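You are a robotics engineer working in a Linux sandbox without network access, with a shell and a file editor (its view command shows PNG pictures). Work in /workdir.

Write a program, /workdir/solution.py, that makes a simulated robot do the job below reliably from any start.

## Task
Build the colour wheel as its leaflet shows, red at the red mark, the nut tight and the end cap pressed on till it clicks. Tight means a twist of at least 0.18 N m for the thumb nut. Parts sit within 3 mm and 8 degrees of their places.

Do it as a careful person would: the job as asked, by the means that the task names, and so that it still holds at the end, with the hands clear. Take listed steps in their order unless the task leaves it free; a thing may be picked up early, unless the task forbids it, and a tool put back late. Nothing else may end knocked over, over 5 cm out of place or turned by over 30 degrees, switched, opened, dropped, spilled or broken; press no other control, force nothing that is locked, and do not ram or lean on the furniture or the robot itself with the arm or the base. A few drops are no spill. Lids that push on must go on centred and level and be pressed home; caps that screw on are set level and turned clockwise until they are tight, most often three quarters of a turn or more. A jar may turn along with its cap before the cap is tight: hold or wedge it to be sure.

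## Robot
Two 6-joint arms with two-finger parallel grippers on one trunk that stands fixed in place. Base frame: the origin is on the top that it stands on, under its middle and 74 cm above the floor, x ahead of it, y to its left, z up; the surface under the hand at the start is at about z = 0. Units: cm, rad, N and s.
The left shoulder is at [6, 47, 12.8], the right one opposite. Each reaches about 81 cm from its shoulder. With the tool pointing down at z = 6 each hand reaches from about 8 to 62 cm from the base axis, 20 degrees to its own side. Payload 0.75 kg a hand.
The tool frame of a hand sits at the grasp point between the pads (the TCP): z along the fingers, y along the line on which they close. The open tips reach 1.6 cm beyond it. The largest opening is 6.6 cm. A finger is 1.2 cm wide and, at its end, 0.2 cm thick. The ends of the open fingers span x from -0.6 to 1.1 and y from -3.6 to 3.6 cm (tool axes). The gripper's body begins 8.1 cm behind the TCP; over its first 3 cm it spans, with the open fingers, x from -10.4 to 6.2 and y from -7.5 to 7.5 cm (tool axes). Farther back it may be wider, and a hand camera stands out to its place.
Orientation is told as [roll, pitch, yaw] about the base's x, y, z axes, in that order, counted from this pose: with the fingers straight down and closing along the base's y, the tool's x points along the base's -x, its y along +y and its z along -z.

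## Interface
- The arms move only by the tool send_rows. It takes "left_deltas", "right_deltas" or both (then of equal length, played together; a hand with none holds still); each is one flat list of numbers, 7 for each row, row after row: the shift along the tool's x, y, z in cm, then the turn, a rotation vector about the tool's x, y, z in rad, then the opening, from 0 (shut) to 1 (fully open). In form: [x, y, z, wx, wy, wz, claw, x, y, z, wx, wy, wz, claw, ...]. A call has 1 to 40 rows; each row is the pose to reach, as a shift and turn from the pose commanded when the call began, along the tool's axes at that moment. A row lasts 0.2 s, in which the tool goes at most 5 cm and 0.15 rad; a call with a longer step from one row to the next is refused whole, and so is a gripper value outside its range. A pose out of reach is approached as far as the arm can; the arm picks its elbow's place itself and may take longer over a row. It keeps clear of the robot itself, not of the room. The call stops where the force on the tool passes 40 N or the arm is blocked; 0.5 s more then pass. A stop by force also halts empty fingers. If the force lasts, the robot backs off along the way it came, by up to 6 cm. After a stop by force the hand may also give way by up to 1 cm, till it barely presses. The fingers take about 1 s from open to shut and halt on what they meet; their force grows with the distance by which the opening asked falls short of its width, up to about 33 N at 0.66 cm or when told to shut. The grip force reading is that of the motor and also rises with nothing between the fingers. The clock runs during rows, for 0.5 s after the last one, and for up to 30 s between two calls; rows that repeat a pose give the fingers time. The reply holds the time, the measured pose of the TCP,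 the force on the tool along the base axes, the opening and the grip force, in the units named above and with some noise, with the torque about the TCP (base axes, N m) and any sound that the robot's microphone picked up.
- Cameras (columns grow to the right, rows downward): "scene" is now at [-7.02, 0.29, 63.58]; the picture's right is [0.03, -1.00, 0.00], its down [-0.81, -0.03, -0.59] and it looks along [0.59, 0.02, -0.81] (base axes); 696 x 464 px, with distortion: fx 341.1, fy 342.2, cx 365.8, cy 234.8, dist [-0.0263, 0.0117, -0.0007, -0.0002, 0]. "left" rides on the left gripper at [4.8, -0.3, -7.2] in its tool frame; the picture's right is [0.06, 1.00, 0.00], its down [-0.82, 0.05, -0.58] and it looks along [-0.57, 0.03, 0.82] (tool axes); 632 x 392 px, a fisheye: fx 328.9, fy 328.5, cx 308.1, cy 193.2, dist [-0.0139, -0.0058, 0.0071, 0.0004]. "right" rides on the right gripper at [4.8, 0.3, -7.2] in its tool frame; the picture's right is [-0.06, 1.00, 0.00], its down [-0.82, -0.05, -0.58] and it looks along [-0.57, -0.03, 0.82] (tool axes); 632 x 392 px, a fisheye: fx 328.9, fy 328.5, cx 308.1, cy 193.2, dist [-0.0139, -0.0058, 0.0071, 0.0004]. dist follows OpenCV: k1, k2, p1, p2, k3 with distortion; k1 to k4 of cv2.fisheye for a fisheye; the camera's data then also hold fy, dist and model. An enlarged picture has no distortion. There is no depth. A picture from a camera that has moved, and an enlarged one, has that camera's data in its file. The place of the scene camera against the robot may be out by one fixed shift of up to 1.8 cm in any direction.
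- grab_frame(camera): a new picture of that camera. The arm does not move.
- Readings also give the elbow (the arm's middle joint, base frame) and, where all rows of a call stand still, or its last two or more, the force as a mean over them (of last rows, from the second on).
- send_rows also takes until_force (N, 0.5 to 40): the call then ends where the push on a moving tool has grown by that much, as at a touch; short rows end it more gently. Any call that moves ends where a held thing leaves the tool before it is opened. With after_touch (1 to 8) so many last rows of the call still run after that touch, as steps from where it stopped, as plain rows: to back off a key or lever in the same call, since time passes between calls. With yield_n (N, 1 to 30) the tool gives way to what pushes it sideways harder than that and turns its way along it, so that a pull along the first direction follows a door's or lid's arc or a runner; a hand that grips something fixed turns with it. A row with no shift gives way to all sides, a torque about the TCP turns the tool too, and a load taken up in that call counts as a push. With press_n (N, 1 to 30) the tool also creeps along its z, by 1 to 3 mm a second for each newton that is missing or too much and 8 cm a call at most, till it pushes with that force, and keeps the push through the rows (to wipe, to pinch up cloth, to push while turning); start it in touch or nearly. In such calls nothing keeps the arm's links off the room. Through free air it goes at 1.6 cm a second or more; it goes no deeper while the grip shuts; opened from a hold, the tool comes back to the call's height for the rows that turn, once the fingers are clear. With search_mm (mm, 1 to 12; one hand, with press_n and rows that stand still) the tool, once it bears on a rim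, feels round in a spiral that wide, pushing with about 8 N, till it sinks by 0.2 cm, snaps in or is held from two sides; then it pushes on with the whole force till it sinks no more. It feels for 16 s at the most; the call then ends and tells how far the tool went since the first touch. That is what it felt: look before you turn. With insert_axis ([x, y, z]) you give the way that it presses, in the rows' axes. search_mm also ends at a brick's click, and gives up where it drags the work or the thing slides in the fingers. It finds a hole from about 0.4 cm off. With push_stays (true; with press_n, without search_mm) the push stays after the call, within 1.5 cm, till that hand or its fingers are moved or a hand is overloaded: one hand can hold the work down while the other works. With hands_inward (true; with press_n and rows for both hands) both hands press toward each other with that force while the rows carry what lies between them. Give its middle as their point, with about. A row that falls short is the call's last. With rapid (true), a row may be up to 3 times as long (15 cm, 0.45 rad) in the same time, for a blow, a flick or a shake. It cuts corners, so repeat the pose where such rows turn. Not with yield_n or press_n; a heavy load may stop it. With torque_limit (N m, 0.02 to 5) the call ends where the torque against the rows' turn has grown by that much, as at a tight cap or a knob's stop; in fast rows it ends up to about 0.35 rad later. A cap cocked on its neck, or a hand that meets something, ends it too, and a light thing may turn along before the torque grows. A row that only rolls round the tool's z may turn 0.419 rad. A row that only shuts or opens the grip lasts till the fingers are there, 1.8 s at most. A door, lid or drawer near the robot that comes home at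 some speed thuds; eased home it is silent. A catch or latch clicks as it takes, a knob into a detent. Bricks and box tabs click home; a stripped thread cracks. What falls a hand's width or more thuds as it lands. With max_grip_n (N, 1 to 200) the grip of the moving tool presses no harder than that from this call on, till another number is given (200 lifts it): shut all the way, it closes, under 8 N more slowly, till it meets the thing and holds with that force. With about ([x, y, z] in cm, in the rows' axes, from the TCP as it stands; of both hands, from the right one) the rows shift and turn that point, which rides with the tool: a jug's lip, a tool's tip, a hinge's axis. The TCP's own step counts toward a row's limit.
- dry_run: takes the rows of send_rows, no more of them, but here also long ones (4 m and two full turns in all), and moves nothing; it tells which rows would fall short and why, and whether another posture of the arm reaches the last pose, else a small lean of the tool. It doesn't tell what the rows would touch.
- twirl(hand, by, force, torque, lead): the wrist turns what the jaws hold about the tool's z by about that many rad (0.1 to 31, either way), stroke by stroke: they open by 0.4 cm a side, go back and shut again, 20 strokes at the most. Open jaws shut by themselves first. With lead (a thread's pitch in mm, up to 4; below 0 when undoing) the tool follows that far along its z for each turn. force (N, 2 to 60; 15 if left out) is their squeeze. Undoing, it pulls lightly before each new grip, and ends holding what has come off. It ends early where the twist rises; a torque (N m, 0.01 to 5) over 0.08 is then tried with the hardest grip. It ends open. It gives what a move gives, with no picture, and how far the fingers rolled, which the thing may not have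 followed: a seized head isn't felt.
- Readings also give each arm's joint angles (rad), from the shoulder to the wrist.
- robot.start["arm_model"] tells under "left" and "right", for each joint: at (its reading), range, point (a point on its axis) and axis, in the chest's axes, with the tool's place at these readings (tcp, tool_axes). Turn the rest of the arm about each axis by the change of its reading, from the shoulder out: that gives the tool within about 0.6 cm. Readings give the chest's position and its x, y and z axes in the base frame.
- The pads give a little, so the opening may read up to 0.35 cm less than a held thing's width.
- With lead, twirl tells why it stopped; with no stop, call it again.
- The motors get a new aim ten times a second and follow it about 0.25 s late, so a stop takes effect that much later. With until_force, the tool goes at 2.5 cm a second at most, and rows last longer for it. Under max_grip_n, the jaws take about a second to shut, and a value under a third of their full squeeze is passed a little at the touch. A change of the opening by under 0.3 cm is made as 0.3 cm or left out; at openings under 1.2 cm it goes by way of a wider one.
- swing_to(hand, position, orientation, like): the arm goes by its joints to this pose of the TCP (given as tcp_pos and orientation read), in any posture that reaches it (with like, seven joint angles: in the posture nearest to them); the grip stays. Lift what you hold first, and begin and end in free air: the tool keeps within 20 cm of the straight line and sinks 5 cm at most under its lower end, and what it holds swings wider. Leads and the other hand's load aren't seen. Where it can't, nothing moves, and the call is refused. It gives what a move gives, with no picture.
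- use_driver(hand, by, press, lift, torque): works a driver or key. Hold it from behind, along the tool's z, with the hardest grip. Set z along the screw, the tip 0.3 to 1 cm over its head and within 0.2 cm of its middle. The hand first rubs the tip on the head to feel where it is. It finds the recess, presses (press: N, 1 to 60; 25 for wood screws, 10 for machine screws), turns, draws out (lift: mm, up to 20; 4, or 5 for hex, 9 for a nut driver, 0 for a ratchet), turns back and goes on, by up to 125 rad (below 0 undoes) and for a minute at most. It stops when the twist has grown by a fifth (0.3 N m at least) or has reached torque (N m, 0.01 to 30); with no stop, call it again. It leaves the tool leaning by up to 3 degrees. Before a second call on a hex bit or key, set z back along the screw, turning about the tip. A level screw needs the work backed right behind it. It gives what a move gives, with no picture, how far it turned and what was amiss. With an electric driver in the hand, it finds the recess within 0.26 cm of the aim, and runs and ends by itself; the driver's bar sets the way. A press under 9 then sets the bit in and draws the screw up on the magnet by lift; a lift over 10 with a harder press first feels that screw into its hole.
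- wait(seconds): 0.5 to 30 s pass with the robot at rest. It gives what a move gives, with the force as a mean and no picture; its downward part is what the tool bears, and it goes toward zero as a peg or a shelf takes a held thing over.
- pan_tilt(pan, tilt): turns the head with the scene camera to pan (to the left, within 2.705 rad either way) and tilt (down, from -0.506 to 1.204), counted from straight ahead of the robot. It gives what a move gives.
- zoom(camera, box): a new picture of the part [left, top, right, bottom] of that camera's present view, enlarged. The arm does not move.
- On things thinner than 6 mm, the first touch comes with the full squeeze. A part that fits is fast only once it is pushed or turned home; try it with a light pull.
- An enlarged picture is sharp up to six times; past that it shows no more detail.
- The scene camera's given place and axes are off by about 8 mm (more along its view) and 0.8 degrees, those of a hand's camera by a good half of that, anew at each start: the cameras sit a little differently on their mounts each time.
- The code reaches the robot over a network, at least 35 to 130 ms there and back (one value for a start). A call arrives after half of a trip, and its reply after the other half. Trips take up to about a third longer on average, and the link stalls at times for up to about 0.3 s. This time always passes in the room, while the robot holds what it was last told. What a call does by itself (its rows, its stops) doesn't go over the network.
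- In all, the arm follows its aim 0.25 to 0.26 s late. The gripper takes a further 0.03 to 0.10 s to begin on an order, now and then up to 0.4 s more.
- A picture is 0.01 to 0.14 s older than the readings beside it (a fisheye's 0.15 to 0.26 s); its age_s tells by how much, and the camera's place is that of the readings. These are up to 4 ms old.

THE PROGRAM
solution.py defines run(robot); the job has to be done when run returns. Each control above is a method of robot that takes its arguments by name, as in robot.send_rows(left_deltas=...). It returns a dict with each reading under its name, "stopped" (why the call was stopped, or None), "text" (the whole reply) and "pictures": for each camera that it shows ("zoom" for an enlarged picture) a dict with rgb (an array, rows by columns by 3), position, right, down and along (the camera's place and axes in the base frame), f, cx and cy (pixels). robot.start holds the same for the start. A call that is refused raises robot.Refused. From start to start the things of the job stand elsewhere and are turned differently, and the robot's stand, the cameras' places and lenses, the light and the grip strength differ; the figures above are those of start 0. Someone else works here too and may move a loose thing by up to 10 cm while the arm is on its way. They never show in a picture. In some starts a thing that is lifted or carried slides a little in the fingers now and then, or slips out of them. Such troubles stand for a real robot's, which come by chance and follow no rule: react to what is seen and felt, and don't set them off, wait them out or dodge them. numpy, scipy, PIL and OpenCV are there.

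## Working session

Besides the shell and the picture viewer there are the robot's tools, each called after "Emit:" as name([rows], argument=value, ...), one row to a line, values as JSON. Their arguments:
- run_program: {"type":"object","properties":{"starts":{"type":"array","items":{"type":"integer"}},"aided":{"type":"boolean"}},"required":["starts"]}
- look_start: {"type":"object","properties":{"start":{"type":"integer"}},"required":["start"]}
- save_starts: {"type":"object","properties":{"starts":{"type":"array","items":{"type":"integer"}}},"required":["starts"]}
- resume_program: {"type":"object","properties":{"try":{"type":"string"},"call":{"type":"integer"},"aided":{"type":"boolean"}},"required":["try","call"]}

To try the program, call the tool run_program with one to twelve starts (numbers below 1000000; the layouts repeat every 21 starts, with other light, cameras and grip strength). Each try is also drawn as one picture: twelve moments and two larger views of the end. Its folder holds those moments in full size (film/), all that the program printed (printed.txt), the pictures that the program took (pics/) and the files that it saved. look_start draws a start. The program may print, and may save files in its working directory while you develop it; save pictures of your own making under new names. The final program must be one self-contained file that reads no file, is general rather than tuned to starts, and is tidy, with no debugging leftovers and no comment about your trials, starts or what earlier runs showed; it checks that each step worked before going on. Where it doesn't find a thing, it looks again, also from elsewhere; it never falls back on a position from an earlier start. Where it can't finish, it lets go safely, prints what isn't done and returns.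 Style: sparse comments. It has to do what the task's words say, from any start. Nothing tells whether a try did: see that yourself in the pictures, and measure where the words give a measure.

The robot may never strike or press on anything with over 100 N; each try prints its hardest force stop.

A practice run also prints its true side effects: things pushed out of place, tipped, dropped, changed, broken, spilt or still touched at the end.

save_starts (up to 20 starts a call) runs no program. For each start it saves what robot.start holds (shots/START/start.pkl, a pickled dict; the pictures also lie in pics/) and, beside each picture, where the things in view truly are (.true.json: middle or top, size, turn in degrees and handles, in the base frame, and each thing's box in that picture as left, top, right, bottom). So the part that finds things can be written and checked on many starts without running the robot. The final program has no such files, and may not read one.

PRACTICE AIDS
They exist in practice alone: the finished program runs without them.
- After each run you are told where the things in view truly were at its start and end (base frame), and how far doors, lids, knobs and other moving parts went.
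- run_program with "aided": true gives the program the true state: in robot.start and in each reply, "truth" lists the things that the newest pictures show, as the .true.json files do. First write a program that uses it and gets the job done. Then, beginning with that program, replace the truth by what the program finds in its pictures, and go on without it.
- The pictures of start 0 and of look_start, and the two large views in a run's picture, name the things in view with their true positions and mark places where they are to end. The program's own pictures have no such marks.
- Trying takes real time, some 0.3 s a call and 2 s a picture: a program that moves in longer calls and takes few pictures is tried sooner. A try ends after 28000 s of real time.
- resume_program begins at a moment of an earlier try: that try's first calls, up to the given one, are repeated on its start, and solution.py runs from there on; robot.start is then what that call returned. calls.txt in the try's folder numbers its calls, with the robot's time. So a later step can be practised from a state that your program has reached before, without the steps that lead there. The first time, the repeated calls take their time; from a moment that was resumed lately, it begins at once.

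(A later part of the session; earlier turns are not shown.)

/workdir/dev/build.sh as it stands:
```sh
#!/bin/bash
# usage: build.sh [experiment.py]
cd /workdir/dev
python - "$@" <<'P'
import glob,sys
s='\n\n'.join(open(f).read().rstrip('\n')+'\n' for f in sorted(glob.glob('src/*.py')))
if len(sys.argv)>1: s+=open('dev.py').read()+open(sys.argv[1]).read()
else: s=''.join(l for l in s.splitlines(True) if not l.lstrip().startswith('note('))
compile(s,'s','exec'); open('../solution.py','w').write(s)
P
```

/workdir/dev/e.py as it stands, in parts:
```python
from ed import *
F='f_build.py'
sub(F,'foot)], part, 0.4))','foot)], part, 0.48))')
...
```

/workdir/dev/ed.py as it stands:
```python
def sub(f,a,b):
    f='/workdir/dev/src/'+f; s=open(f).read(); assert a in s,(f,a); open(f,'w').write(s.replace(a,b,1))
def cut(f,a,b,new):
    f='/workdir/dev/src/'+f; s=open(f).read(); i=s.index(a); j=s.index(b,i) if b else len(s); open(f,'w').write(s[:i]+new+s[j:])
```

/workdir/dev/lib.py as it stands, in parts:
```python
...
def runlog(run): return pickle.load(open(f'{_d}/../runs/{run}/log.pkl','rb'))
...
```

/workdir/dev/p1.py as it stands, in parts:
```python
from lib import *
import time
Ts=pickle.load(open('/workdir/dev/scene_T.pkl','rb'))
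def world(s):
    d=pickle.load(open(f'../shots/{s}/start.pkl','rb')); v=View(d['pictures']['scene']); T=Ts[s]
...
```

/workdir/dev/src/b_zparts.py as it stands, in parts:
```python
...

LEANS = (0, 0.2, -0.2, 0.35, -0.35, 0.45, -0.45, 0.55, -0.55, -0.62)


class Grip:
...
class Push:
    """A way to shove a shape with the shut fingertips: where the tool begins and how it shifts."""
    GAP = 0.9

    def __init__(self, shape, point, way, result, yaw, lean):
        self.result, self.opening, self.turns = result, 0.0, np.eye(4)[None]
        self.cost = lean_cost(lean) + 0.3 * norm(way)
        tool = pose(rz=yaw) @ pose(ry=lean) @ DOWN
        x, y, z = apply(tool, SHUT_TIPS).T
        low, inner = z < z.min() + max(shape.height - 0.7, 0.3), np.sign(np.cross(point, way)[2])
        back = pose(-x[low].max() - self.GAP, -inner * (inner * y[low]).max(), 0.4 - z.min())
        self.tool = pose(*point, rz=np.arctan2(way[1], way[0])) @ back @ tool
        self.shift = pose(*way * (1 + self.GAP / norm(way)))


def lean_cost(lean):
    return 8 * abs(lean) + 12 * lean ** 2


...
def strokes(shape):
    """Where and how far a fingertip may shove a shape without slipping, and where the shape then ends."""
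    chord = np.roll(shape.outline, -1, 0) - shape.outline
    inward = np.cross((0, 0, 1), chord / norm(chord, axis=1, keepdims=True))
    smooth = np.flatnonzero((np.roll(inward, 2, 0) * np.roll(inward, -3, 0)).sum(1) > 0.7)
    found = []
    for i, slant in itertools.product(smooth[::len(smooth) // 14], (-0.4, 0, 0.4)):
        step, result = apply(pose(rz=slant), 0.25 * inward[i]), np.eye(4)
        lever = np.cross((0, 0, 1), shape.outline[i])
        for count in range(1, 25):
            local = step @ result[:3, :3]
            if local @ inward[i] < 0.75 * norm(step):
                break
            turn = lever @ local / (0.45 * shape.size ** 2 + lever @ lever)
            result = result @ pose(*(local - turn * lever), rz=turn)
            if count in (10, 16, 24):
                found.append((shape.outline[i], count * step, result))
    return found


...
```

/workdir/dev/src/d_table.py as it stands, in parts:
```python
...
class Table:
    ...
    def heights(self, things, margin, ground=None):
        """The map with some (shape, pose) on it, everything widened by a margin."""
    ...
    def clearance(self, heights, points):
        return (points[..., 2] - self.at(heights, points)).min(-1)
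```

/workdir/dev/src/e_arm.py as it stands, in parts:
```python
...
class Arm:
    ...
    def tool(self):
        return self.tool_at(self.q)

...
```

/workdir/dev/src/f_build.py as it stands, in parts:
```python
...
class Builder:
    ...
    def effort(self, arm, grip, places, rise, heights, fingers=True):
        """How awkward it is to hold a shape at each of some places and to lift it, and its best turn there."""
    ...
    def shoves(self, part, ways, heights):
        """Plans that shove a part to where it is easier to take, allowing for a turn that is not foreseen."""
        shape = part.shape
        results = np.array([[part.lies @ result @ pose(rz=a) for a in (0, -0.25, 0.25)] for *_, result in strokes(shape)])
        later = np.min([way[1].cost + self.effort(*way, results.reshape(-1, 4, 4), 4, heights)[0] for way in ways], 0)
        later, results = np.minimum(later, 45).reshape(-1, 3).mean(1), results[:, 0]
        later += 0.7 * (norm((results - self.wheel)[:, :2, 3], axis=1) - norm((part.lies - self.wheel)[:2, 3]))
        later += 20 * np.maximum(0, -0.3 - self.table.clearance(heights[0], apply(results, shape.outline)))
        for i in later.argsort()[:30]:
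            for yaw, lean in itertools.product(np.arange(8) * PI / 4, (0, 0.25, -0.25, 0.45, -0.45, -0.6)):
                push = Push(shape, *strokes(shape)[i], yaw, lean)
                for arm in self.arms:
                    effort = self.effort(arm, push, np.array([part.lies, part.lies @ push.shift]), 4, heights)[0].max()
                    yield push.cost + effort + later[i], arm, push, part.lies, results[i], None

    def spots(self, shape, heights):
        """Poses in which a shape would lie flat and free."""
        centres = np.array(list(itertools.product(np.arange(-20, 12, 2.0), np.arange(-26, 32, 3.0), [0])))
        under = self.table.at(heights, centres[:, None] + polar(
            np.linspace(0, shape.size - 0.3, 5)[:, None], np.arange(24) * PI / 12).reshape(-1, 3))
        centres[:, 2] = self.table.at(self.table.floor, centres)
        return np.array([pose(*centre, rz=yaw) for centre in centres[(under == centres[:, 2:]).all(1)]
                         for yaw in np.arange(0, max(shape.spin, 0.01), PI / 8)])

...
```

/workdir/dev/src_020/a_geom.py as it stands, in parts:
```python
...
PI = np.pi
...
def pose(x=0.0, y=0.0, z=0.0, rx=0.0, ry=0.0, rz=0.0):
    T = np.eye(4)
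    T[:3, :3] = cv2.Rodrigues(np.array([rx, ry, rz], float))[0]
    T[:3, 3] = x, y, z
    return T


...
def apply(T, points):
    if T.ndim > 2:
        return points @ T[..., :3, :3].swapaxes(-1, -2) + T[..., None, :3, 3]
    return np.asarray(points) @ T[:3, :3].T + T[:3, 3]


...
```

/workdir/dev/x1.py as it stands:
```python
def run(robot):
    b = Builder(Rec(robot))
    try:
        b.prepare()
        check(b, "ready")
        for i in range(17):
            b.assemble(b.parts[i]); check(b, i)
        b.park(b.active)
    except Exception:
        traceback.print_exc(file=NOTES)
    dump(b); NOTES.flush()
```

```bash
cd /workdir/dev; export OMP_NUM_THREADS=1 OPENBLAS_NUM_THREADS=1; python - <<'P'
from ed import *
sub('b_zparts.py','''    GAP = 0.9

    def __init__(self, shape, point, way, result, yaw, lean):
        self.result, self.opening, self.turns = result, 0.0, np.eye(4)[None]
        self.cost = lean_cost(lean) + 0.3 * norm(way)
''','''    GAP, opening = 0.9, 0.0

    def __init__(self, shape, point, way, result, yaw, lean):
        self.result, self.cost = result, lean_cost(lean) + 0.3 * norm(way)
''')
sub('b_zparts.py','''-0.55, -0.62)
''','''-0.55, -0.62)
BARE_HAND = SimpleNamespace(tool=np.eye(4), turns=np.eye(4)[None], opening=0.0)
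''')
sub('a_geom.py','''import time
''','''import time
from types import SimpleNamespace
''')
sub('b_zparts.py','''    """Where and how far a fingertip may shove a shape without slipping, and where the shape then ends."""
''','''    """For each stroke that shoves a shape without slipping: the pushes with all turns and leans of the tool."""
    stances = list(itertools.product(np.arange(16) * PI / 8, (0, 0.25, -0.25, 0.45, -0.45, 0.58, -0.58, -0.68)))
''')
sub('b_zparts.py','''                found.append((shape.outline[i], count * step, result))
''','''                found.append([Push(shape, shape.outline[i], count * step, result, *stance) for stance in stances])
''')
cut('f_build.py','''        shape = part.shape
        results = np.array([[part.lies @ result''','''    def spots(self''','''        shape, lies = part.shape, part.lies
        results = np.array([[lies @ pushes[0].result @ pose(rz=a) for a in (0, -0.25, 0.25)] for pushes in strokes(shape)])
        later = np.min([way[1].cost + self.effort(*way, results.reshape(-1, 4, 4), 4, heights)[0] for way in ways], 0)
        later, results = np.minimum(later, 45).reshape(-1, 3).mean(1), results[:, 0]
        later += 0.7 * (norm((results - self.wheel)[:, :2, 3], axis=1) - norm((lies - self.wheel)[:2, 3]))
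        later += 20 * np.maximum(0, -0.3 - self.table.clearance(heights[0], apply(results, shape.outline)))
        for arm, (pushes, result, onward) in itertools.product(self.arms, zip(strokes(shape), results, later)):
            tools = np.array([push.tool for push in pushes])
            costs = np.max([self.effort(arm, BARE_HAND, at @ tools, 4, heights)[0] for at in (lies, lies @ pushes[0].shift)], 0)
            costs += [push.cost for push in pushes]
            yield costs.min() + onward, arm, pushes[costs.argmin()], lies, result, None

''')
P
(python p1.py 2 6 7 > /tmp/pa.txt 2>&1 &  python p1.py 15 17 9 > /tmp/pb.txt 2>&1; wait); cat /tmp/pa.txt /tmp/pb.txt
```

```text
2 14 [ 20.5  53.5 -47.   37.5]  [yellow 26 l 26R ->-8,13] [blue 49 l 33P ->-30,31] [blue 26 l 36R ->2,31] [purple 12 r 20] [white 18 l 0 ->-8,13] [pointer 17 r 6R ->-4,-26]
6 9 [ 20.5  53.5 -47.   35. ]  [yellow 21 l 6R ->-8,13] [blue 19 r 20 ->-8,-26] [purple 37 r 14P ->-8,-37] [purple 23 r 11] [white 18 l 0 ->-8,13]
7 10 [ 20.5  53.5 -46.5  37.5]  [red 33 r 14P ->-10,-37] [red 18 r 20R ->-6,-26] [yellow 16 l 0 ->-8,13] [purple 35 r 33P ->-20,-12] [white 18 l 0 ->-8,13]
15 12 [ 20.5  53.5 -47.   37.5]  [yellow 16 l 0 ->-8,13] [blue 21 l 20R ->-6,31] [purple 31 r 33P ->-10,-29] [purple 12 r 11] [white 18 l 0 ->-8,13]
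17 11 [ 20.5  53.5 -47.   37.5]  [red 22 r 10R ->-6,-26] [yellow 16 l 0 ->-8,13] [white 18 l 0 ->-8,13] [pointer 27 r 26P ->14,-2]
9 6 [ 20.5  53.5 -42.   42.5]  [yellow 12 l 11] [blue 34 l 26P ->-17,32] [blue 16 l 20] [purple 20 r 20 ->-8,13] [pointer 11 l 20]
```

```bash
cd /workdir/dev; ./build.sh x1.py
```

```text
(no output)
```

Emit:
run_program(starts=[2,6,17,9])

```text
start 2: the program ran to its end; ended at 1613 s after 883 calls; force stops 0; side effects: none; picture: runs/024_start2/film.png
truly, at the start (base frame, cm): red colour block middle [19.4, -24.8, 1.4], turned -110.0 degrees; orange colour block middle [33.7, -46.9, 1.7], turned 9.0 degrees; yellow colour block middle [5.4, 13.2, 0.8], turned 22.0 degrees; green colour block middle [33.2, 27.8, 1.7], turned -85.0 degrees; teal colour block middle [33.5, -28.7, 1.7], turned -82.0 degrees; blue colour block middle [2.8, 28.9, 0.8], turned -90.0 degrees; purple colour block middle [19.8, -37.8, 1.4], turned -108.0 degrees; pink colour block middle [49.0, 28.3, 1.7], turned -119.0 degrees; white shade block middle [41.9, 17.3, 2.3], turned -96.0 degrees; grey shade block middle [45.8, -32.0, 2.3], turned 159.0 degrees; black shade block middle [38.7, 39.5, 1.9], turned -142.0 degrees; brown shade block middle [41.0, -21.2, 2.3], turned 116.0 degrees; wooden hub middle [32.5, 17.7, 2.8], turned -90.0 degrees; pointer middle [49.9, -7.7, 1.3], turned -72.0 degrees; steel collar middle [49.2, -18.2, 1.3], turned -90.0 degrees; thumb nut middle [50.1, -23.0, 1.6], turned 142.0 degrees
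truly, at the end (base frame, cm): red colour block middle [39.5, -5.0, 3.5], turned -91.0 degrees; orange colour block middle [37.3, -10.1, 3.5], turned -136.0 degrees; yellow colour block middle [32.1, -12.0, 3.5], turned 179.0 degrees; green colour block middle [27.1, -9.8, 3.5], turned 134.0 degrees; teal colour block middle [25.1, -4.7, 3.5], turned 89.0 degrees; blue colour block middle [27.3, 0.4, 3.5], turned 44.0 degrees; purple colour block middle [32.5, 2.4, 3.5], turned -1.0 degrees; pink colour block middle [37.6, 0.1, 3.5], turned -46.0 degrees; white shade block middle [35.8, -5.0, 4.1], turned -92.0 degrees; grey shade block middle [32.2, -8.3, 4.1], turned 179.0 degrees; black shade block middle [28.8, -4.8, 4.1], turned 89.0 degrees; brown shade block middle [32.4, -1.4, 4.1], turned -2.0 degrees; wooden hub middle [32.3, -4.8, 4.6], turned -104.0 degrees; pointer middle [32.3, -4.8, 6.9], turned 179.0 degrees; steel collar middle [32.4, -4.8, 7.7], turned -122.0 degrees; thumb nut middle [32.3, -4.8, 8.8], turned 83.0 degrees
Trying again: the blue block is not where it was
Trying again: the blue block is not where it was
Trying again: the blue block was not found
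Trying again: the blue block is not where it was
Trying again: the blue block is not where it was
Trying again: the blue block was not found
Trying again: the blue block is not where it was
Trying again: the blue block is not where it was
Trying again: the blue block was not found
Trying again: the blue block is not where it was

start 6: the program ran to its end; ended at 1298 s after 706 calls; force stops 0; side effects: none; picture: runs/024_start6/film.png
truly, at the start (base frame, cm): red colour block middle [23.5, -21.3, 1.7], turned -126.0 degrees; orange colour block middle [41.2, -43.1, 1.7], turned 154.0 degrees; yellow colour block middle [11.4, 22.0, 0.8], turned -66.0 degrees; green colour block middle [48.7, 35.9, 1.7], turned 125.0 degrees; teal colour block middle [33.5, -28.7, 1.7], turned -82.0 degrees; blue colour block middle [11.5, -4.1, 0.8], turned 8.0 degrees; purple colour block middle [18.7, -38.6, 1.3], turned -54.0 degrees; pink colour block middle [33.1, 36.6, 1.7], turned 177.0 degrees; white shade block middle [41.9, 17.3, 2.3], turned -96.0 degrees; grey shade block middle [51.0, -42.0, 2.3], turned -75.0 degrees; black shade block middle [39.5, 26.0, 2.3], turned 149.0 degrees; brown shade block middle [41.9, -26.7, 2.3], turned -83.0 degrees; wooden hub middle [36.5, 12.5, 2.8], turned 86.0 degrees; pointer middle [50.8, -6.1, 1.3], turned -101.0 degrees; steel collar middle [47.1, -18.9, 1.3], turned 124.0 degrees; thumb nut middle [49.7, -25.2, 1.6], turned -90.0 degrees
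truly, at the end (base frame, cm): red colour block middle [39.0, -4.6, 3.5], turned -93.0 degrees; orange colour block middle [36.7, -9.7, 3.5], turned -138.0 degrees; yellow colour block middle [31.5, -11.5, 3.5], turned 177.0 degrees; green colour block middle [26.5, -9.1, 3.5], turned 133.0 degrees; teal colour block middle [24.5, -3.9, 3.5], turned 87.0 degrees; blue colour block middle [26.9, 1.1, 3.5], turned 42.0 degrees; purple colour block middle [32.2, 2.9, 3.5], turned -3.0 degrees; pink colour block middle [37.2, 0.6, 3.5], turned -48.0 degrees; white shade block middle [35.2, -4.4, 4.1], turned -93.0 degrees; grey shade block middle [31.7, -7.7, 4.1], turned 177.0 degrees; black shade block middle [28.4, -4.1, 4.1], turned 87.0 degrees; brown shade block middle [31.9, -0.8, 4.1], turned -3.0 degrees; wooden hub middle [31.8, -4.2, 4.6], turned 81.0 degrees; pointer middle [31.8, -4.2, 6.9], turned 177.0 degrees; steel collar middle [31.8, -4.2, 7.7], turned 91.0 degrees; thumb nut middle [31.8, -4.3, 8.8], turned -147.0 degrees
Trying again: the yellow block is not where it was

start 17: the program ran to its end; ended at 1242 s after 690 calls; force stops 0; side effects: none; picture: runs/024_start17/film.png
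truly, at the start (base frame, cm): red colour block middle [8.5, -24.6, 0.8], turned 70.0 degrees; orange colour block middle [33.5, -40.7, 1.7], turned -100.0 degrees; yellow colour block middle [22.6, 18.8, 1.7], turned 11.0 degrees; green colour block middle [42.8, 27.3, 1.7], turned -77.0 degrees; teal colour block middle [33.5, -28.7, 1.7], turned -82.0 degrees; blue colour block middle [13.7, 16.4, 0.8], turned -117.0 degrees; purple colour block middle [25.5, -40.7, 1.7], turned -85.0 degrees; pink colour block middle [33.5, 31.3, 1.7], turned -95.0 degrees; white shade block middle [43.2, 15.4, 2.3], turned -18.0 degrees; grey shade block middle [49.5, -37.8, 2.3], turned 99.0 degrees; black shade block middle [44.7, 37.6, 2.3], turned -86.0 degrees; brown shade block middle [41.9, -26.7, 2.3], turned -83.0 degrees; wooden hub middle [51.7, 12.6, 2.8], turned -173.0 degrees; pointer middle [51.2, -3.2, 1.3], turned -81.0 degrees; steel collar middle [51.4, -25.6, 1.3], turned -81.0 degrees; thumb nut middle [38.8, -19.3, 1.6], turned 99.0 degrees
truly, at the end (base frame, cm): red colour block middle [39.3, -4.9, 3.5], turned -90.0 degrees; orange colour block middle [37.2, -10.0, 3.5], turned -135.0 degrees; yellow colour block middle [32.0, -12.1, 3.5], turned 180.0 degrees; green colour block middle [26.9, -10.0, 3.5], turned 135.0 degrees; teal colour block middle [24.9, -4.8, 3.5], turned 90.0 degrees; blue colour block middle [27.0, 0.3, 3.5], turned 45.0 degrees; purple colour block middle [32.1, 2.4, 3.5], turned 0.0 degrees; pink colour block middle [37.2, 0.2, 3.5], turned -44.0 degrees; white shade block middle [35.5, -4.9, 4.1], turned -91.0 degrees; grey shade block middle [32.1, -8.3, 4.1], turned 180.0 degrees; black shade block middle [28.6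, -4.9, 4.1], turned 91.0 degrees; brown shade block middle [32.1, -1.4, 4.1], turned -1.0 degrees; wooden hub middle [32.1, -4.8, 4.6], turned 123.0 degrees; pointer middle [32.1, -4.9, 6.9], turned -2.0 degrees; steel collar middle [32.1, -4.9, 7.7], turned -116.0 degrees; thumb nut middle [32.0, -4.9, 8.8], turned 103.0 degrees
Trying again: the fingers did not get down beside the white block

start 9: the program ran to its end; ended at 1412 s after 765 calls; force stops 0; side effects: none; picture: runs/024_start9/film.png
truly, at the start (base frame, cm): red colour block middle [25.5, -16.5, 1.7], turned 175.0 degrees; orange colour block middle [33.6, -41.3, 1.7], turned 142.0 degrees; yellow colour block middle [19.8, 23.3, 1.5], turned 141.0 degrees; green colour block middle [49.5, 36.1, 1.7], turned 79.0 degrees; teal colour block middle [33.1, -31.4, 1.7], turned -65.0 degrees; blue colour block middle [9.4, 33.2, 0.8], turned -175.0 degrees; purple colour block middle [14.5, -8.4, 0.8], turned -37.0 degrees; pink colour block middle [33.9, 34.1, 1.7], turned 102.0 degrees; white shade block middle [35.5, 21.4, 2.3], turned 127.0 degrees; grey shade block middle [46.3, -39.1, 2.3], turned -92.0 degrees; black shade block middle [41.4, 35.3, 2.3], turned -86.0 degrees; brown shade block middle [43.3, -19.7, 2.3], turned -117.0 degrees; wooden hub middle [47.0, 17.8, 2.8], turned 179.0 degrees; pointer middle [49.2, 0.3, 1.3], turned -87.0 degrees; steel collar middle [36.0, -15.9, 1.3], turned 60.0 degrees; thumb nut middle [49.7, -20.2, 1.6], turned -90.0 degrees
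truly, at the end (base frame, cm): red colour block middle [39.6, -1.5, 3.5], turned -89.0 degrees; orange colour block middle [37.5, -6.6, 3.5], turned -134.0 degrees; yellow colour block middle [32.5, -8.8, 3.5], turned -179.0 degrees; green colour block middle [27.3, -6.7, 3.5], turned 136.0 degrees; teal colour block middle [25.1, -1.7, 3.5], turned 91.0 degrees; blue colour block middle [27.2, 3.5, 3.5], turned 45.0 degrees; purple colour block middle [32.3, 5.6, 3.5], turned 1.0 degrees; pink colour block middle [37.4, 3.6, 3.5], turned -44.0 degrees; white shade block middle [35.8, -1.5, 4.1], turned -90.0 degrees; grey shade block middle [32.4, -5.0, 4.1], turned -179.0 degrees; black shade block middle [28.9, -1.6, 4.1], turned 91.0 degrees; brown shade block middle [32.3, 1.9, 4.1], turned 1.0 degrees; wooden hub middle [32.4, -1.6, 4.6], turned -45.0 degrees; pointer middle [32.3, -1.6, 6.9], turned 0.0 degrees; steel collar middle [32.3, -1.5, 7.7], turned 34.0 degrees; thumb nut middle [32.4, -1.5, 8.8], turned 155.0 degrees
Trying again: the blue block is not where it was
Trying again: the blue block is not where it was
Trying again: the blue block was not found
```

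```bash
cd /workdir/dev; for s in 2 6 17 9; do echo "== $s"; grep -E "TROUBLE|STOP|refused|tight|pressed|heard|Error|None [0-9.-]+$" ../runs/024_start$s/notes.txt | cut -c1-210; done; python st.py ../runs/024_start*
```

```text
== 2
#64 STOP stopped in row 2 (right hand): it sank and bears again, or is held from two sides; the commanded pose is now the measured one
#199 plan blue block 47.41 left [  1.11  -3.81   2.18 -33.07 -28.91 -93.49] [-29.24  33.67  -2.72   0.15  -0.39 -90.1 ] [-25.73  33.94  -2.7    0.06  -0.39 -64.16] None 2.58
#202 TROUBLE the blue block is not where it was
#214 plan blue block 43.57 left [  1.77  -3.7    2.18 -32.93 -29.   -93.1 ] [-29.24  33.66  -2.71   0.11  -0.32 -90.02] [-23.5   35.38  -2.68   0.1   -0.32 -85.78] None 3.19
#217 TROUBLE the blue block is not where it was
#250 TROUBLE the blue block was not found
#261 plan blue block 45.01 left [  1.77  -3.7    2.18 -32.93 -29.   -93.1 ] [-29.24  33.66  -2.7    0.09  -0.33 -90.02] [-23.5   35.38  -2.68   0.08  -0.32 -85.78] None 3.19
#264 TROUBLE the blue block is not where it was
#276 plan blue block 46.52 left [  1.77  -3.7    2.18 -32.93 -29.   -93.1 ] [-29.24  33.67  -2.72   0.1   -0.32 -90.03] [-23.5   35.39  -2.7    0.09  -0.32 -85.79] None 3.18
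#279 TROUBLE the blue block is not where it was
#312 TROUBLE the blue block was not found
#324 refused [  1.34  -4.06   2.18 -25.5  -33.12 -72.09] left 0.91
#326 plan blue block 47.26 left [ -4.98   1.04   1.88 -13.04  31.49  43.71] [-29.24  33.66  -2.71   0.11  -0.34 -90.02] [ -29.42   30.91   -2.7     0.22   -0.32 -122.97] None 1.54
#329 TROUBLE the blue block is not where it was
#341 plan blue block 48.08 left [  1.77  -3.7    2.18 -32.93 -29.   -93.1 ] [-29.24  33.66  -2.71   0.1   -0.33 -90.05] [-23.5   35.38  -2.68   0.09  -0.33 -85.81] None 3.19
#344 TROUBLE the blue block is not where it was
#377 TROUBLE the blue block was not found
#389 plan blue block 48.81 left [ -4.98   1.04   1.88 -13.04  31.49  43.71] [-29.24  33.66  -2.71   0.12  -0.36 -90.05] [ -29.42   30.92   -2.71    0.24   -0.34 -123.  ] None 1.53
#392 TROUBLE the blue block is not where it was
#405 plan blue block 49.25 left [  -5.41    0.67    2.18  -45.49  -18.84 -128.6 ] [-29.24  33.67  -2.71   0.09  -0.31 -90.02] [ -29.42   30.92   -2.71    0.2    -0.3  -122.97] None 1.76
#525 STOP stopped in row 2 (left hand): it sank and bears again, or is held from two sides; the commanded pose is now the measured one
#551 STOP stopped in row 2 (left hand): it sank and bears again, or is held from two sides; the commanded pose is now the measured one
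#607 STOP stopped in row 2 (left hand): it sank and bears again, or is held from two sides; the commanded pose is now the measured one
#641 STOP stopped in row 2 (right hand): it sank and bears again, or is held from two sides; the commanded pose is now the measured one
#831 STOP stopped in row 8 (right hand): the torque grew by the amount asked; the commanded pose is now the measured one
#840 tight [0.23 0.28 0.33] 5.42 [0.1  0.13 0.13 0.13 0.16 0.14 0.15]
#862 STOP stopped in row 2 (left hand): it sank and bears again, or is held from two sides; the commanded pose is now the measured one
#862 TEXT heard: snap
#877 pressed [-0.26  0.06 -0.03  0.13 -0.28 -0.23] [-3.1, -6.9, 10.4] 0.0
== 6
#113 TROUBLE the yellow block is not where it was
#173 STOP stopped in row 2 (right hand): it sank and bears again, or is held from two sides; the commanded pose is now the measured one
#266 plan purple block 38.58 right [  4.63   0.01   1.95 -15.17  22.71  66.3 ] [-13.22 -33.77  -2.06   5.28 -10.38 -53.62] [-15.22 -28.26  -2.45   3.88 -10.77 -39.37] None 1.38
#284 plan purple block 25.0 right [ 4.39 -0.29  2.    0.    0.   67.5 ] [-16.   -29.14  -2.74  -0.26   0.8  -24.37] [-20.48 -25.34  -2.68  -0.16   0.82 -10.07] None 1.72
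#376 STOP stopped in row 2 (left hand): the force on the tool changed by as much as was asked; the commanded pose now lies on the row's line, as far along as the tool got
#386 STOP stopped in row 2 (left hand): it sank and bears again, or is held from two sides; the commanded pose is now the measured one
#396 STOP stopped in row 2 (left hand): it sank and bears again, or is held from two sides; the commanded pose is now the measured one
#423 STOP stopped in row 2 (right hand): it sank and bears again, or is held from two sides; the commanded pose is now the measured one
#452 STOP stopped in row 2 (left hand): it sank and bears again, or is held from two sides; the commanded pose is now the measured one
#506 STOP stopped in row 2 (left hand): it sank and bears again, or is held from two sides; the commanded pose is now the measured one
#658 STOP stopped in row 14 (right hand): the torque grew by the amount asked; the commanded pose is now the measured one
#666 tight [-0.05  0.21  0.36] 5.41 [0.1  0.14 0.1  0.12 0.11 0.1  0.1 ]
#700 TEXT heard: snap
#700 pressed [-0.   -0.04  0.02 -0.3   0.21  0.21] [-2.8, -0.5, 10.8] 0.0
== 17
#335 TROUBLE the fingers did not get down beside the white block
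#475 plan pointer 27.35 right [  2.57  -1.96   2.21 -10.03 -24.46 -43.81] [19.08  1.51 -1.89  0.59 -0.59 99.94] [ 14.51  -1.85  -1.92   0.53  -0.68 114.6 ] None 42.47
#557 STOP stopped in row 2 (right hand): it sank and bears again, or is held from two sides; the commanded pose is now the measured one
#636 STOP stopped in row 10 (right hand): the torque grew by the amount asked; the commanded pose is now the measured one
#648 tight [-0.06  0.08  0.15 13.18 12.61 21.2 ] 5.41 [0.1  0.15 0.11 0.08 0.06 0.07 0.1 ]
#684 TEXT heard: snap
#684 pressed [ 0.05 -0.03 -0.02 -0.13  0.19 -0.08] [-1.6, -0.9, 11.9] 0.0
== 9
#93 STOP stopped in row 2 (right hand): it sank and bears again, or is held from two sides; the commanded pose is now the measured one
#197 plan blue block 29.97 left [  4.26  -0.52   1.95 -30.26  12.53 132.2 ] [ -22.8    32.78   -2.72    0.32    0.21 -175.27] [ -17.03   31.64   -2.71    0.32    0.16 -160.97] None 1.7
#200 TROUBLE the blue block is not where it was
#219 refused [  -0.55    0.22    2.29   17.8   -16.01 -177.36] left 0.31
#221 refused [  0.04   0.24   2.41 -10.28 -11.43   1.03] left 0.31
#223 plan blue block 31.02 left [  4.26  -0.52   1.95 -30.26  12.53 132.2 ] [ -22.85   32.74   -2.72   -0.66    0.28 -175.19] [ -17.08   31.61   -2.77   -0.58    0.33 -160.89] None 1.75
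#226 TROUBLE the blue block is not where it was
#259 TROUBLE the blue block was not found
#271 plan blue block 31.64 left [  4.65  -0.9    2.21 -10.12 -24.44 -44.22] [ -22.8    32.77   -2.72    0.27    0.21 -175.28] [ -17.03   31.64   -2.71    0.28    0.17 -160.97] None 1.61
#476 STOP stopped in row 2 (left hand): it sank and bears again, or is held from two sides; the commanded pose is now the measured one
#501 STOP stopped in row 2 (right hand): it sank and bears again, or is held from two sides; the commanded pose is now the measured one
#529 STOP stopped in row 2 (left hand): it sank and bears again, or is held from two sides; the commanded pose is now the measured one
#604 STOP stopped in row 2 (right hand): the force on the tool changed by as much as was asked; the commanded pose now lies on the row's line, as far along as the tool got
#702 STOP stopped in row 11 (right hand): the torque grew by the amount asked; the commanded pose is now the measured one
#718 STOP stopped in row 5 (right hand): the held thing left the tool; the commanded pose is now the measured one
#722 tight [ 0.08 -0.2  -0.14 -0.01  0.11  0.23  0.23  0.22  0.19 -0.02 -0.07  0.02 -0.02 -0.01] 5.39 [0.1  0.15 0.13 0.17 0.11 0.13 0.15]
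#759 TEXT heard: snap
#759 pressed [ 0.14  0.   -0.05 -0.19  0.35 -0.09] [-3.7, -4.2, 8.6] 0.0
C 0 2 1 ok 1.00 aim 0.06 drift 0.08 ['yellow']
C 2 4 10 ok 0.80 aim 0.07 drift 0.07 ['green', 'orange', 'pink', 'purple']
C 4 7 7 ok 0.71 aim 0.10 drift 0.13 ['orange', 'pink', 'purple', 'red']
C 7 11 6 ok 1.00 aim 0.05 drift 0.07 ['blue', 'orange', 'teal']
C 11 30 8 ok 0.75 aim 0.06 drift 0.10 ['blue', 'purple', 'teal', 'yellow']
S 2 4 6 ok 0.33 aim 0.10 drift 0.14 ['black', 'brown', 'white']
S 4 7 7 ok 0.29 aim 0.07 drift 0.10 ['black', 'brown', 'white']
S 7 11 2 ok 1.00 aim 0.06 drift 0.03 ['grey', 'white']
S 11 30 3 ok 0.67 aim 0.09 drift 0.16 ['grey']
P 0 2 2 ok 1.00 aim 0.03 drift 0.05 ['end', 'hub']
P 2 4 7 ok 0.43 aim 0.10 drift 0.07 ['collar', 'end', 'hub', 'thumb']
P 4 7 9 ok 0.89 aim 0.06 drift 0.06 ['collar', 'end', 'pointer', 'thumb']
P 7 11 3 ok 1.00 aim 0.06 drift 0.11 ['pointer']
```

View /workdir/runs/024_start2/film.png

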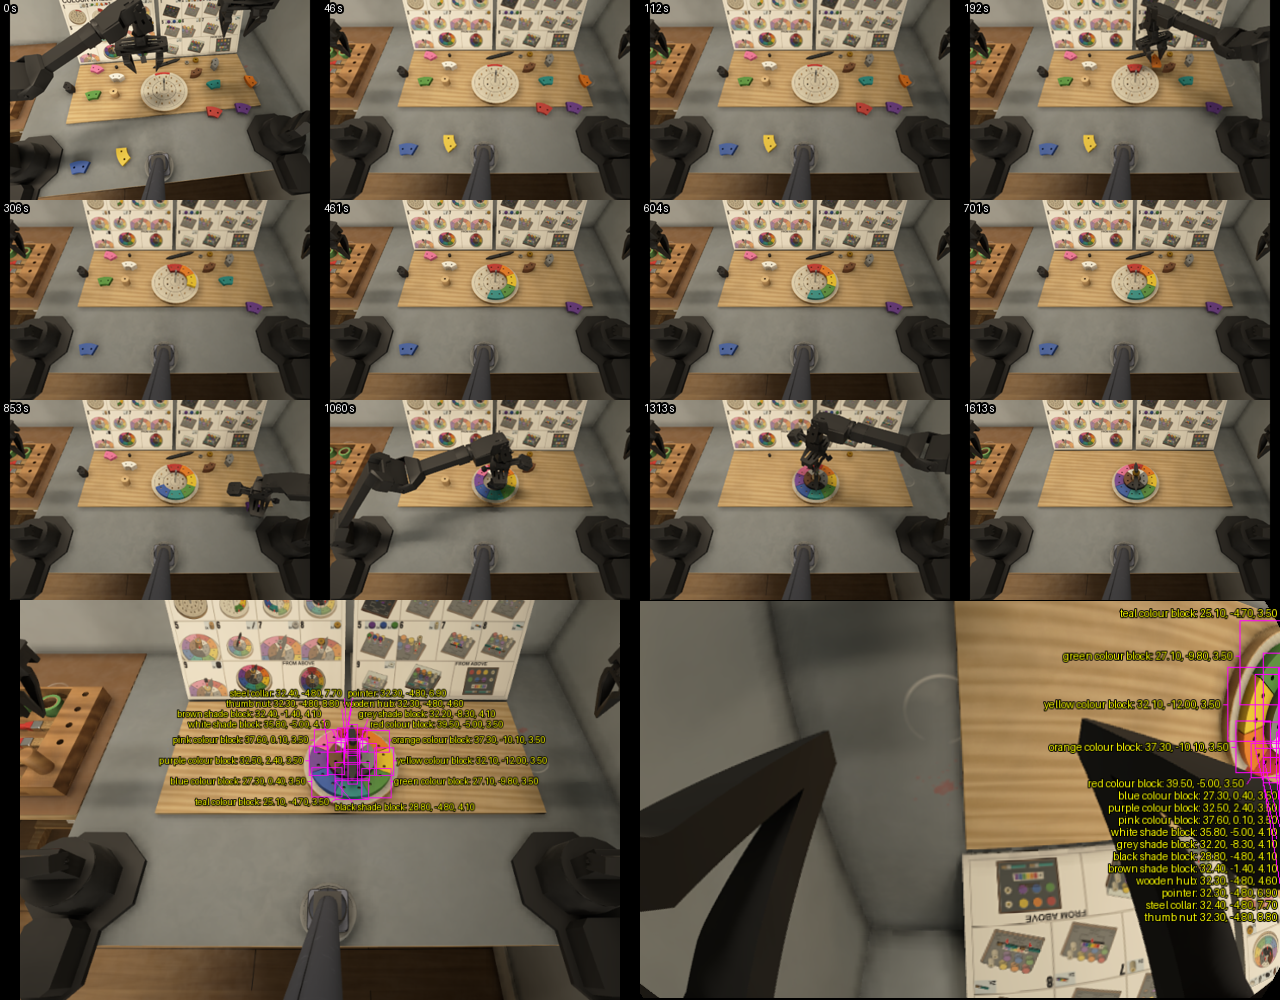

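```bash
cd /workdir/dev; export OMP_NUM_THREADS=1 OPENBLAS_NUM_THREADS=1; cat v.py; awk -F'[# ]' '$2>=694 && $2<=730' ../runs/024_start9/notes.txt | cut -c1-220; python - <<'P'
from lib import *
d=runlog('024_start9')
for i in range(698,726):
    n,k,r=d['log'][i-1]
    if n=='send_rows': print(i,len(k['right_deltas'])//7,np.round(k['right_deltas'][-7:],2),{a:b for a,b in k.items() if a!='right_deltas'},r['right_width'],r['right_grip_force'],r['right_wrist_torque'],r['right_ft_force'],r['right_joint angles'][-1],r['right_tcp_pos'])
P
```

```text
import sys; sys.path.insert(0,'/workdir/dev')
from lib import *
ims=[]
for a in sys.argv[1:]:
    run,calls=a.split(':'); d=runlog(run)
    for c in calls.split(','):
        v=view_of(run,int(c),d); items=[]
        for call,name,r,args,sh in d['views']:
            if call==int(c) and sh: items.append((r[0],globals()[sh].edges(v,r[0])))
        ims.append(draw(v,items[-1:],1))
grid(ims,min(len(ims),2 if len(ims)<5 else 3))
#694 on wheel thumb nut [-0.01  0.05  0.14  0.3  -0.02  0.01] 0.83 0.96
#694   miss [-0.04 -0.01  0.27] [ 0.36 -0.04 -0.  ]
#695   miss [ 0.04 -0.25 -0.57] [-0.35 -0.55  0.65]
#696   miss [-0.1   0.18  0.25] [ 0.06 -0.04 -0.05]
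#697   miss [0.01 0.14 0.36] [-0.28  0.24 -0.15]
#700 bear [-2.5, -6.6, 6.0] [   0.27    0.05    7.61    0.22   -0.27 -136.06]
#702 STOP stopped in row 11 (right hand): the torque grew by the amount asked; the commanded pose is now the measured one
#705 on wheel thumb nut [ 0.06 -0.03  0.05  0.55  0.15  0.  ] 0.81 0.98
#705   miss [ 0.15 -0.19  0.02] [-0.02 -0.1  -0.  ]
#706   miss [0.05 0.11 0.02] [-0.66  0.4   0.34]
#718 STOP stopped in row 5 (right hand): the held thing left the tool; the commanded pose is now the measured one
#722 tight [ 0.08 -0.2  -0.14 -0.01  0.11  0.23  0.23  0.22  0.19 -0.02 -0.07  0.02 -0.02 -0.01] 5.39 [0.1  0.15 0.13 0.17 0.11 0.13 0.15]
#725 CHECKPOINT 15
#725 way [0, 1] [0] 1
#728 plan end cap 4.23 left [0.3  0.   1.95 0.   0.   0.  ] [ 17.04  23.76  -1.81  -0.03   0.02 -90.02] [ 0.   0.   7.3  0.   0.  45. ] fit 30.73
#728 way [0, 1] [0] 1
698 3 [ 0.26 -0.41 -0.71 -0.01  0.01 -0.01  0.67] {} 4.39 0.0 [0.09, -0.03, 0.09] [-4.9, -9.5, -1.8] -2.838 [31.81, 0.54, 10.36]
699 2 [-0.  0.  0. -0.  0.  0.  0.] {} 2.71 32.9 [-0.13, 0.09, 0.03] [2.5, 2.4, 3.3] -2.834 [31.98, 0.58, 10.39]
700 6 [-0.48  0.17  1.27 -0.01 -0.03  0.    0.  ] {} 2.71 32.2 [0.13, -0.04, 0.07] [-2.5, -6.6, 6.0] -2.833 [31.98, 0.59, 10.38]
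701 17 [0.   0.   0.   0.   0.   2.84 0.  ] {'torque_limit': 0.06} 2.71 32.3 [-0.21, 0.21, 0.11] [-0.5, -4.5, 9.8] 0.0 [31.74, 0.33, 10.29]
702 17 [0.   0.   0.   0.   0.   2.84 0.  ] {'torque_limit': 0.06} 2.71 33.3 [-0.16, 0.04, -0.32] [4.1, 9.0, 4.5] 1.899 [31.71, 0.64, 10.23]
703 2 [ 0.   -0.    0.    0.    0.   -0.    0.67] {} 4.39 0.1 [-0.02, -0.07, -0.11] [0.3, 1.0, 0.0] 1.883 [31.6, 0.68, 10.21]
704 3 [ 0.    0.    0.    0.    0.   -0.38  0.67] {} 4.39 0.2 [-0.03, 0.06, -0.09] [3.2, 6.4, 1.7] 1.506 [31.63, 0.71, 10.2]
706 3 [-0.21 -0.08 -0.    0.   -0.01 -0.    0.67] {} 4.39 0.1 [0.09, 0.0, -0.04] [-3.2, -6.3, -1.2] 1.501 [31.72, 0.42, 10.19]
707 2 [ 0. -0.  0.  0.  0. -0.  0.] {} 2.9 32.7 [0.32, -0.11, -0.03] [-3.6, -6.5, -0.1] 1.501 [31.75, 0.46, 10.21]
708 6 [ 0.01 -0.19  1.09  0.02  0.   -0.    0.  ] {} 2.9 33.1 [-0.04, 0.12, -0.02] [0.5, -0.8, 8.1] 1.501 [31.75, 0.46, 10.2]
709 5 [0.   0.   0.   0.   0.   0.08 0.  ] {} 2.9 33.5 [0.08, -0.1, 0.21] [-4.0, -8.3, 3.4] 1.562 [31.76, 0.46, 10.17]
710 5 [0.   0.   0.   0.   0.   0.08 0.  ] {} 2.84 33.1 [0.1, -0.14, -0.07] [-1.8, -4.2, 4.7] 1.651 [31.73, 0.5, 10.13]
711 5 [0.   0.   0.   0.   0.   0.08 0.  ] {} 2.77 33.2 [-0.02, 0.07, -0.01] [1.9, 4.5, 9.7] 1.733 [31.68, 0.59, 10.07]
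712 5 [0.   0.   0.   0.   0.   0.08 0.  ] {} 2.71 33.3 [0.18, 0.02, 0.12] [-2.1, -3.4, 4.3] 1.813 [31.62, 0.68, 10.09]
713 5 [0.   0.   0.   0.   0.   0.08 0.  ] {} 2.67 33.4 [-0.13, 0.0, 0.24] [1.6, 2.6, 7.4] 1.888 [31.62, 0.69, 10.07]
714 5 [0.   0.   0.   0.   0.   0.08 0.  ] {} 2.71 32.8 [-0.05, -0.04, 0.36] [0.6, 1.4, 6.2] 1.958 [31.62, 0.68, 10.05]
715 5 [0.   0.   0.   0.   0.   0.08 0.  ] {} 2.71 33.3 [0.09, 0.1, 0.36] [-2.7, -3.6, 2.7] 2.042 [31.57, 0.73, 10.04]
716 5 [0.   0.   0.   0.   0.   0.08 0.  ] {} 2.71 33.3 [0.25, -0.17, 0.35] [-3.2, -5.9, 1.7] 2.121 [31.52, 0.78, 10.07]
717 5 [0.   0.   0.   0.   0.   0.08 0.  ] {} 2.67 33.1 [0.14, -0.07, 0.32] [-1.3, -2.1, 2.0] 2.201 [31.46, 0.88, 10.07]
718 5 [0.   0.   0.   0.   0.   0.08 0.  ] {} 0.0 24.5 [0.13, -0.05, 0.11] [-2.2, 0.9, 0.0] 2.286 [31.16, 1.03, 9.82]
719 5 [0.   0.   0.   0.   0.   0.08 0.  ] {} 0.0 25.1 [-0.07, -0.04, 0.06] [0.2, 0.8, 0.2] 2.353 [31.13, 1.04, 9.82]
720 5 [0.   0.   0.   0.   0.   0.08 0.  ] {} 0.0 25.0 [-0.12, -0.01, 0.15] [2.8, 4.6, 0.5] 2.436 [31.16, 1.13, 9.81]
721 5 [0.   0.   0.   0.   0.   0.08 0.  ] {} 0.0 25.0 [-0.09, -0.03, 0.11] [3.1, 4.3, 1.6] 2.52 [31.13, 1.09, 9.85]
722 5 [0.   0.   0.   0.   0.   0.08 0.  ] {} 0.0 25.3 [-0.11, -0.03, 0.12] [3.1, 5.1, 1.6] 2.595 [31.14, 1.14, 9.79]
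723 6 [ 0.35  0.21 -0.1  -0.01  0.01 -0.    0.  ] {} 0.0 25.0 [0.11, 0.02, 0.08] [-5.8, -9.7, -0.8] 2.599 [31.28, 1.24, 10.23]
724 2 [ 0.    0.   -0.    0.   -0.   -0.    0.67] {} 4.36 0.0 [0.09, 0.0, 0.04] [-5.5, -10.0, -1.4] 2.604 [31.32, 1.27, 10.2]
725 6 [ 0.54  0.26 -4.48 -0.01  0.02 -0.    0.67] {} 4.36 0.1 [0.06, -0.09, 0.0] [-5.7, -10.9, -3.4] 2.604 [31.48, 1.62, 14.75]
```

```bash
cd /workdir/dev; export OMP_NUM_THREADS=1 OPENBLAS_NUM_THREADS=1; grep -E "^#(202|217|329|408) " ../runs/024_start2/notes.txt; grep -E "^#(200|274) " ../runs/024_start9/notes.txt;  awk -F'[# ]' '$2>=95 && $2<=130' ../runs/024_start6/notes.txt | cut -c1-200; python v.py 024_start2:202,217,329,408 024_start9:200 024_start6:113
```

```text
#202 found blue block 0.12 [-33.28  33.26  -2.59   0.15   0.1   72.93]
#202 TROUBLE the blue block is not where it was
#217 found blue block 0.17 [ -30.4    34.21   -2.74   -0.17   -0.45 -141.71]
#217 TROUBLE the blue block is not where it was
#329 found blue block 0.0 None
#329 TROUBLE the blue block is not where it was
#200 found blue block 0.0 None
#200 TROUBLE the blue block is not where it was
#95 close [-20.63  26.76  -2.73   0.63  -0.05 -65.75] 0.93 0.78
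#96   miss [-0.03 -0.14 -0.18] [ 0.33  0.1  -0.02]
#98 at grip [-0.02  0.    0.08 -0.11  0.13 -0.17]
#99 width 4.0 22.6
#100 way [0, 5, 14, 1] [0, 3, 0] 46
#103 hold [-0.02  0.07  0.   -0.03 -0.32 -0.17] 0.96 104
#105 set down [ 0.01  0.02 -0.03  0.05 -0.14  0.03]
#107 way [0, 3, 1] [0, 0] 7
#110 plan yellow block 7.73 right [ -0.07   0.     2.08  17.97  -0.   179.1 ] [ -7.98  15.99  -1.8   -0.07  -0.15 -89.97] [   0.     -7.45    0.      0.      0.   -180.  ] fit 41.17
#110 way [0, 1] [0] 1
#113 found yellow block 0.24 [ -5.58  19.99  -1.72   0.4    0.06 -95.93]
#113 TROUBLE the yellow block is not where it was
#115 way [0, 1] [0] 1
#118 follow [-0.04  0.09  0.15  0.21  0.09  0.12] 0.89
#124 found yellow block 0.99 [ -5.44  21.7   -1.81   0.49  -0.81 -86.28]
#124 way [0, 1] [0] 1
#127 plan yellow block 17.06 left [0.3  0.   1.95 0.   0.   0.  ] [ -5.44  21.7   -1.81   0.49  -0.81 -86.28] [ -6.   16.   -1.8  -0.   -0.  -90. ] set_down 18.79
#127 way [0, 1] [0] 1
#130 found yellow block 0.74 [ -5.4   21.64  -1.87   0.43  -0.28 -86.2 ]Traceback (most recent call last):
  File "/workdir/dev/v.py", line 7, in <module>
    v=view_of(run,int(c),d); items=[]
  File "/workdir/dev/lib.py", line 26, in view_of
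    fs=sorted(glob.glob(f'{_d}/../runs/{run}/pics/*.json'),key=lambda f:int(os.path.basename(f).split('_')[0])); f=fs[len(fs)-len(calls)+calls.index(call)][:-5]
                                                                                                                                         ~~~~~~~~~~~^^^^^^
ValueError: 408 is not in list
```

View /tmp/a.png

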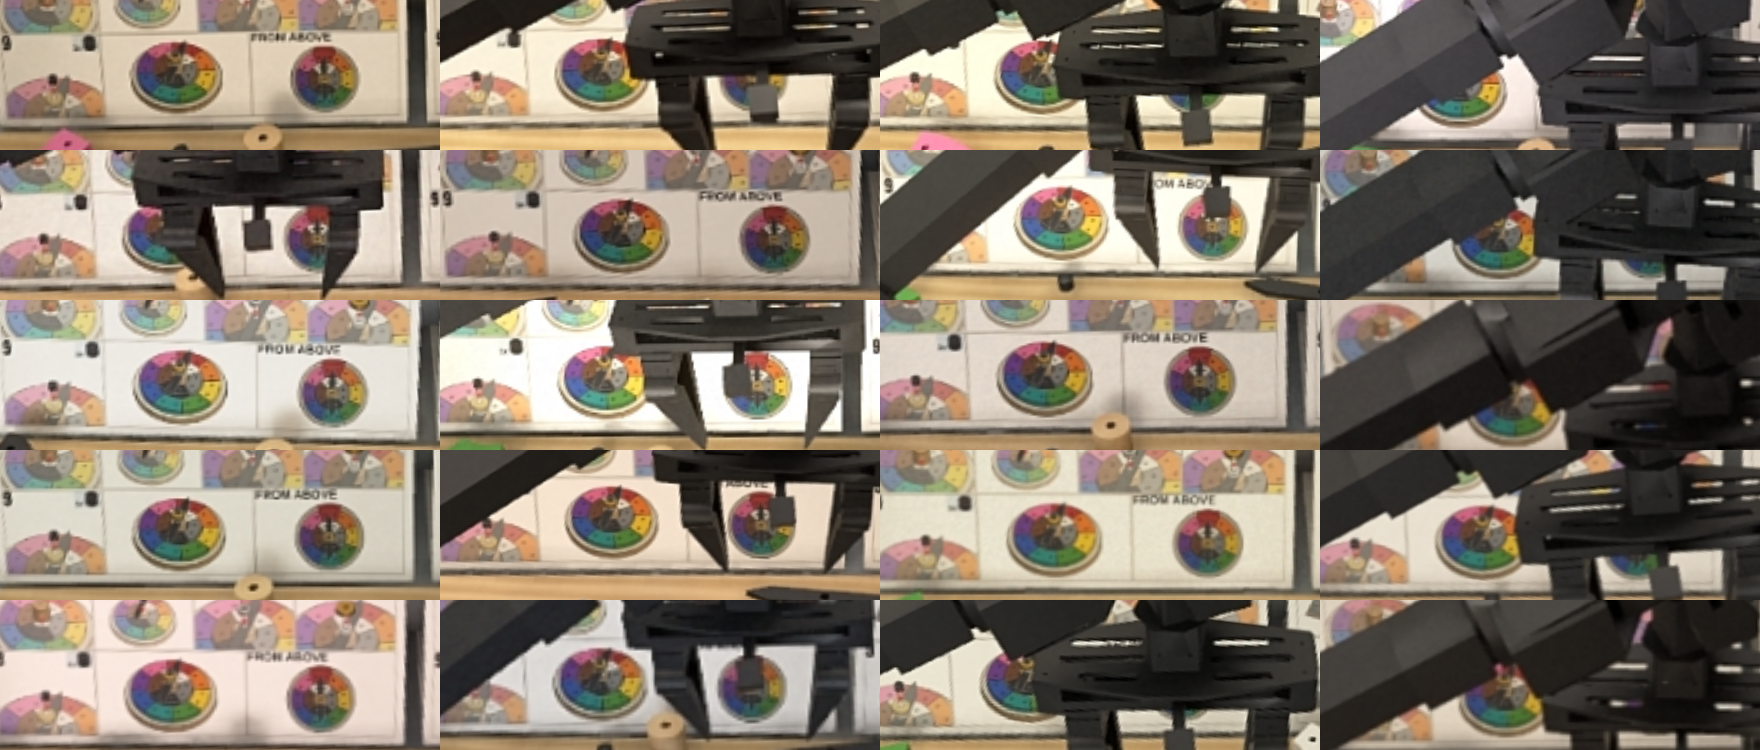

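```bash
cd /workdir/dev; export OMP_NUM_THREADS=1 OPENBLAS_NUM_THREADS=1; awk -F'[# ]' '$2>=405 && $2<=450' ../runs/024_start2/notes.txt | cut -c1-200; python v.py 024_start2:202,217,329 024_start9:200
```

```text
#405 plan blue block 49.25 left [  -5.41    0.67    2.18  -45.49  -18.84 -128.6 ] [-29.24  33.67  -2.71   0.09  -0.31 -90.02] [ -29.42   30.92   -2.71    0.2    -0.3  -122.97] None 1.76
#405 way [0, 14, 1] [0, 0] 3
#409 found blue block 0.92 [-29.41  33.6   -2.67   0.18  -0.27 -90.27]
#412 close [-29.44  33.58  -2.68   0.01  -0.08 -90.29] 0.96 0.71
#413   miss [-0.1  -0.05 -0.08] [-0.   -0.25  0.58]
#415 at grip [ 0.05  0.03  0.06  0.37 -0.09  0.37]
#419 plan blue block 25.6 left [  1.15  -0.07   2.12  -3.91 -35.38 -12.2 ] [ -29.63   30.83   -2.67    0.04   -0.08 -123.24] [  2.   31.   -1.8   0.    0.  -22.5] set_down 2.57
#419 way [0, 5, 16, 1] [0, 0, 0] 33
#422 found blue block 0.96 [-28.32  30.45  -2.6    0.27  -0.08 -93.95]
#424 plan blue block 31.57 left [  1.2    0.17   2.46 -13.46 -30.17  -9.42] [-28.32  30.45  -2.6    0.27  -0.08 -93.95] [ -8.   31.   -1.8   0.    0.  -22.5] set_down 1.86
#424 way [0, 1] [5] 5
#427 found blue block 0.94 [-28.3   30.46  -2.58   0.52   0.42 -94.29]
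#430 close [-28.3   30.46  -2.59   0.49   0.15 -94.3 ] 0.96 0.9
#431   miss [ 0.06 -0.12  0.06] [-0.32 -0.42  0.32]
#433 at grip [ 0.1   0.04  0.08  0.22  0.11 -0.35]
#434 width 4.03 32.8
#435 way [0, 7, 16, 1] [0, 0, 0] 51
#438 hold [ 0.02 -0.06 -0.05 -1.56 -0.06 -0.59] 0.94 112
#440 set down [ 0.21 -0.08 -0.01 -0.11 -0.34  0.29]
#443 plan blue block 3.46 left [0.3  0.   1.95 0.   0.   0.  ] [ -7.84  30.84  -1.8   -0.17  -0.31 -22.21] [-5.26  5.26  0.    0.    0.   45.  ] fit 11.23
#443 way [0, 3, 1] [0, 2] 5
#446 found blue block 0.86 [ -7.87  30.92  -1.81   0.26   0.12 -22.63]
#448 close [ -7.89  30.92  -1.82   0.48   0.31 -22.61] 0.85 0.94
#449   miss [ 0.03  0.05 -0.19] [-0.13 -0.13  0.04]
```

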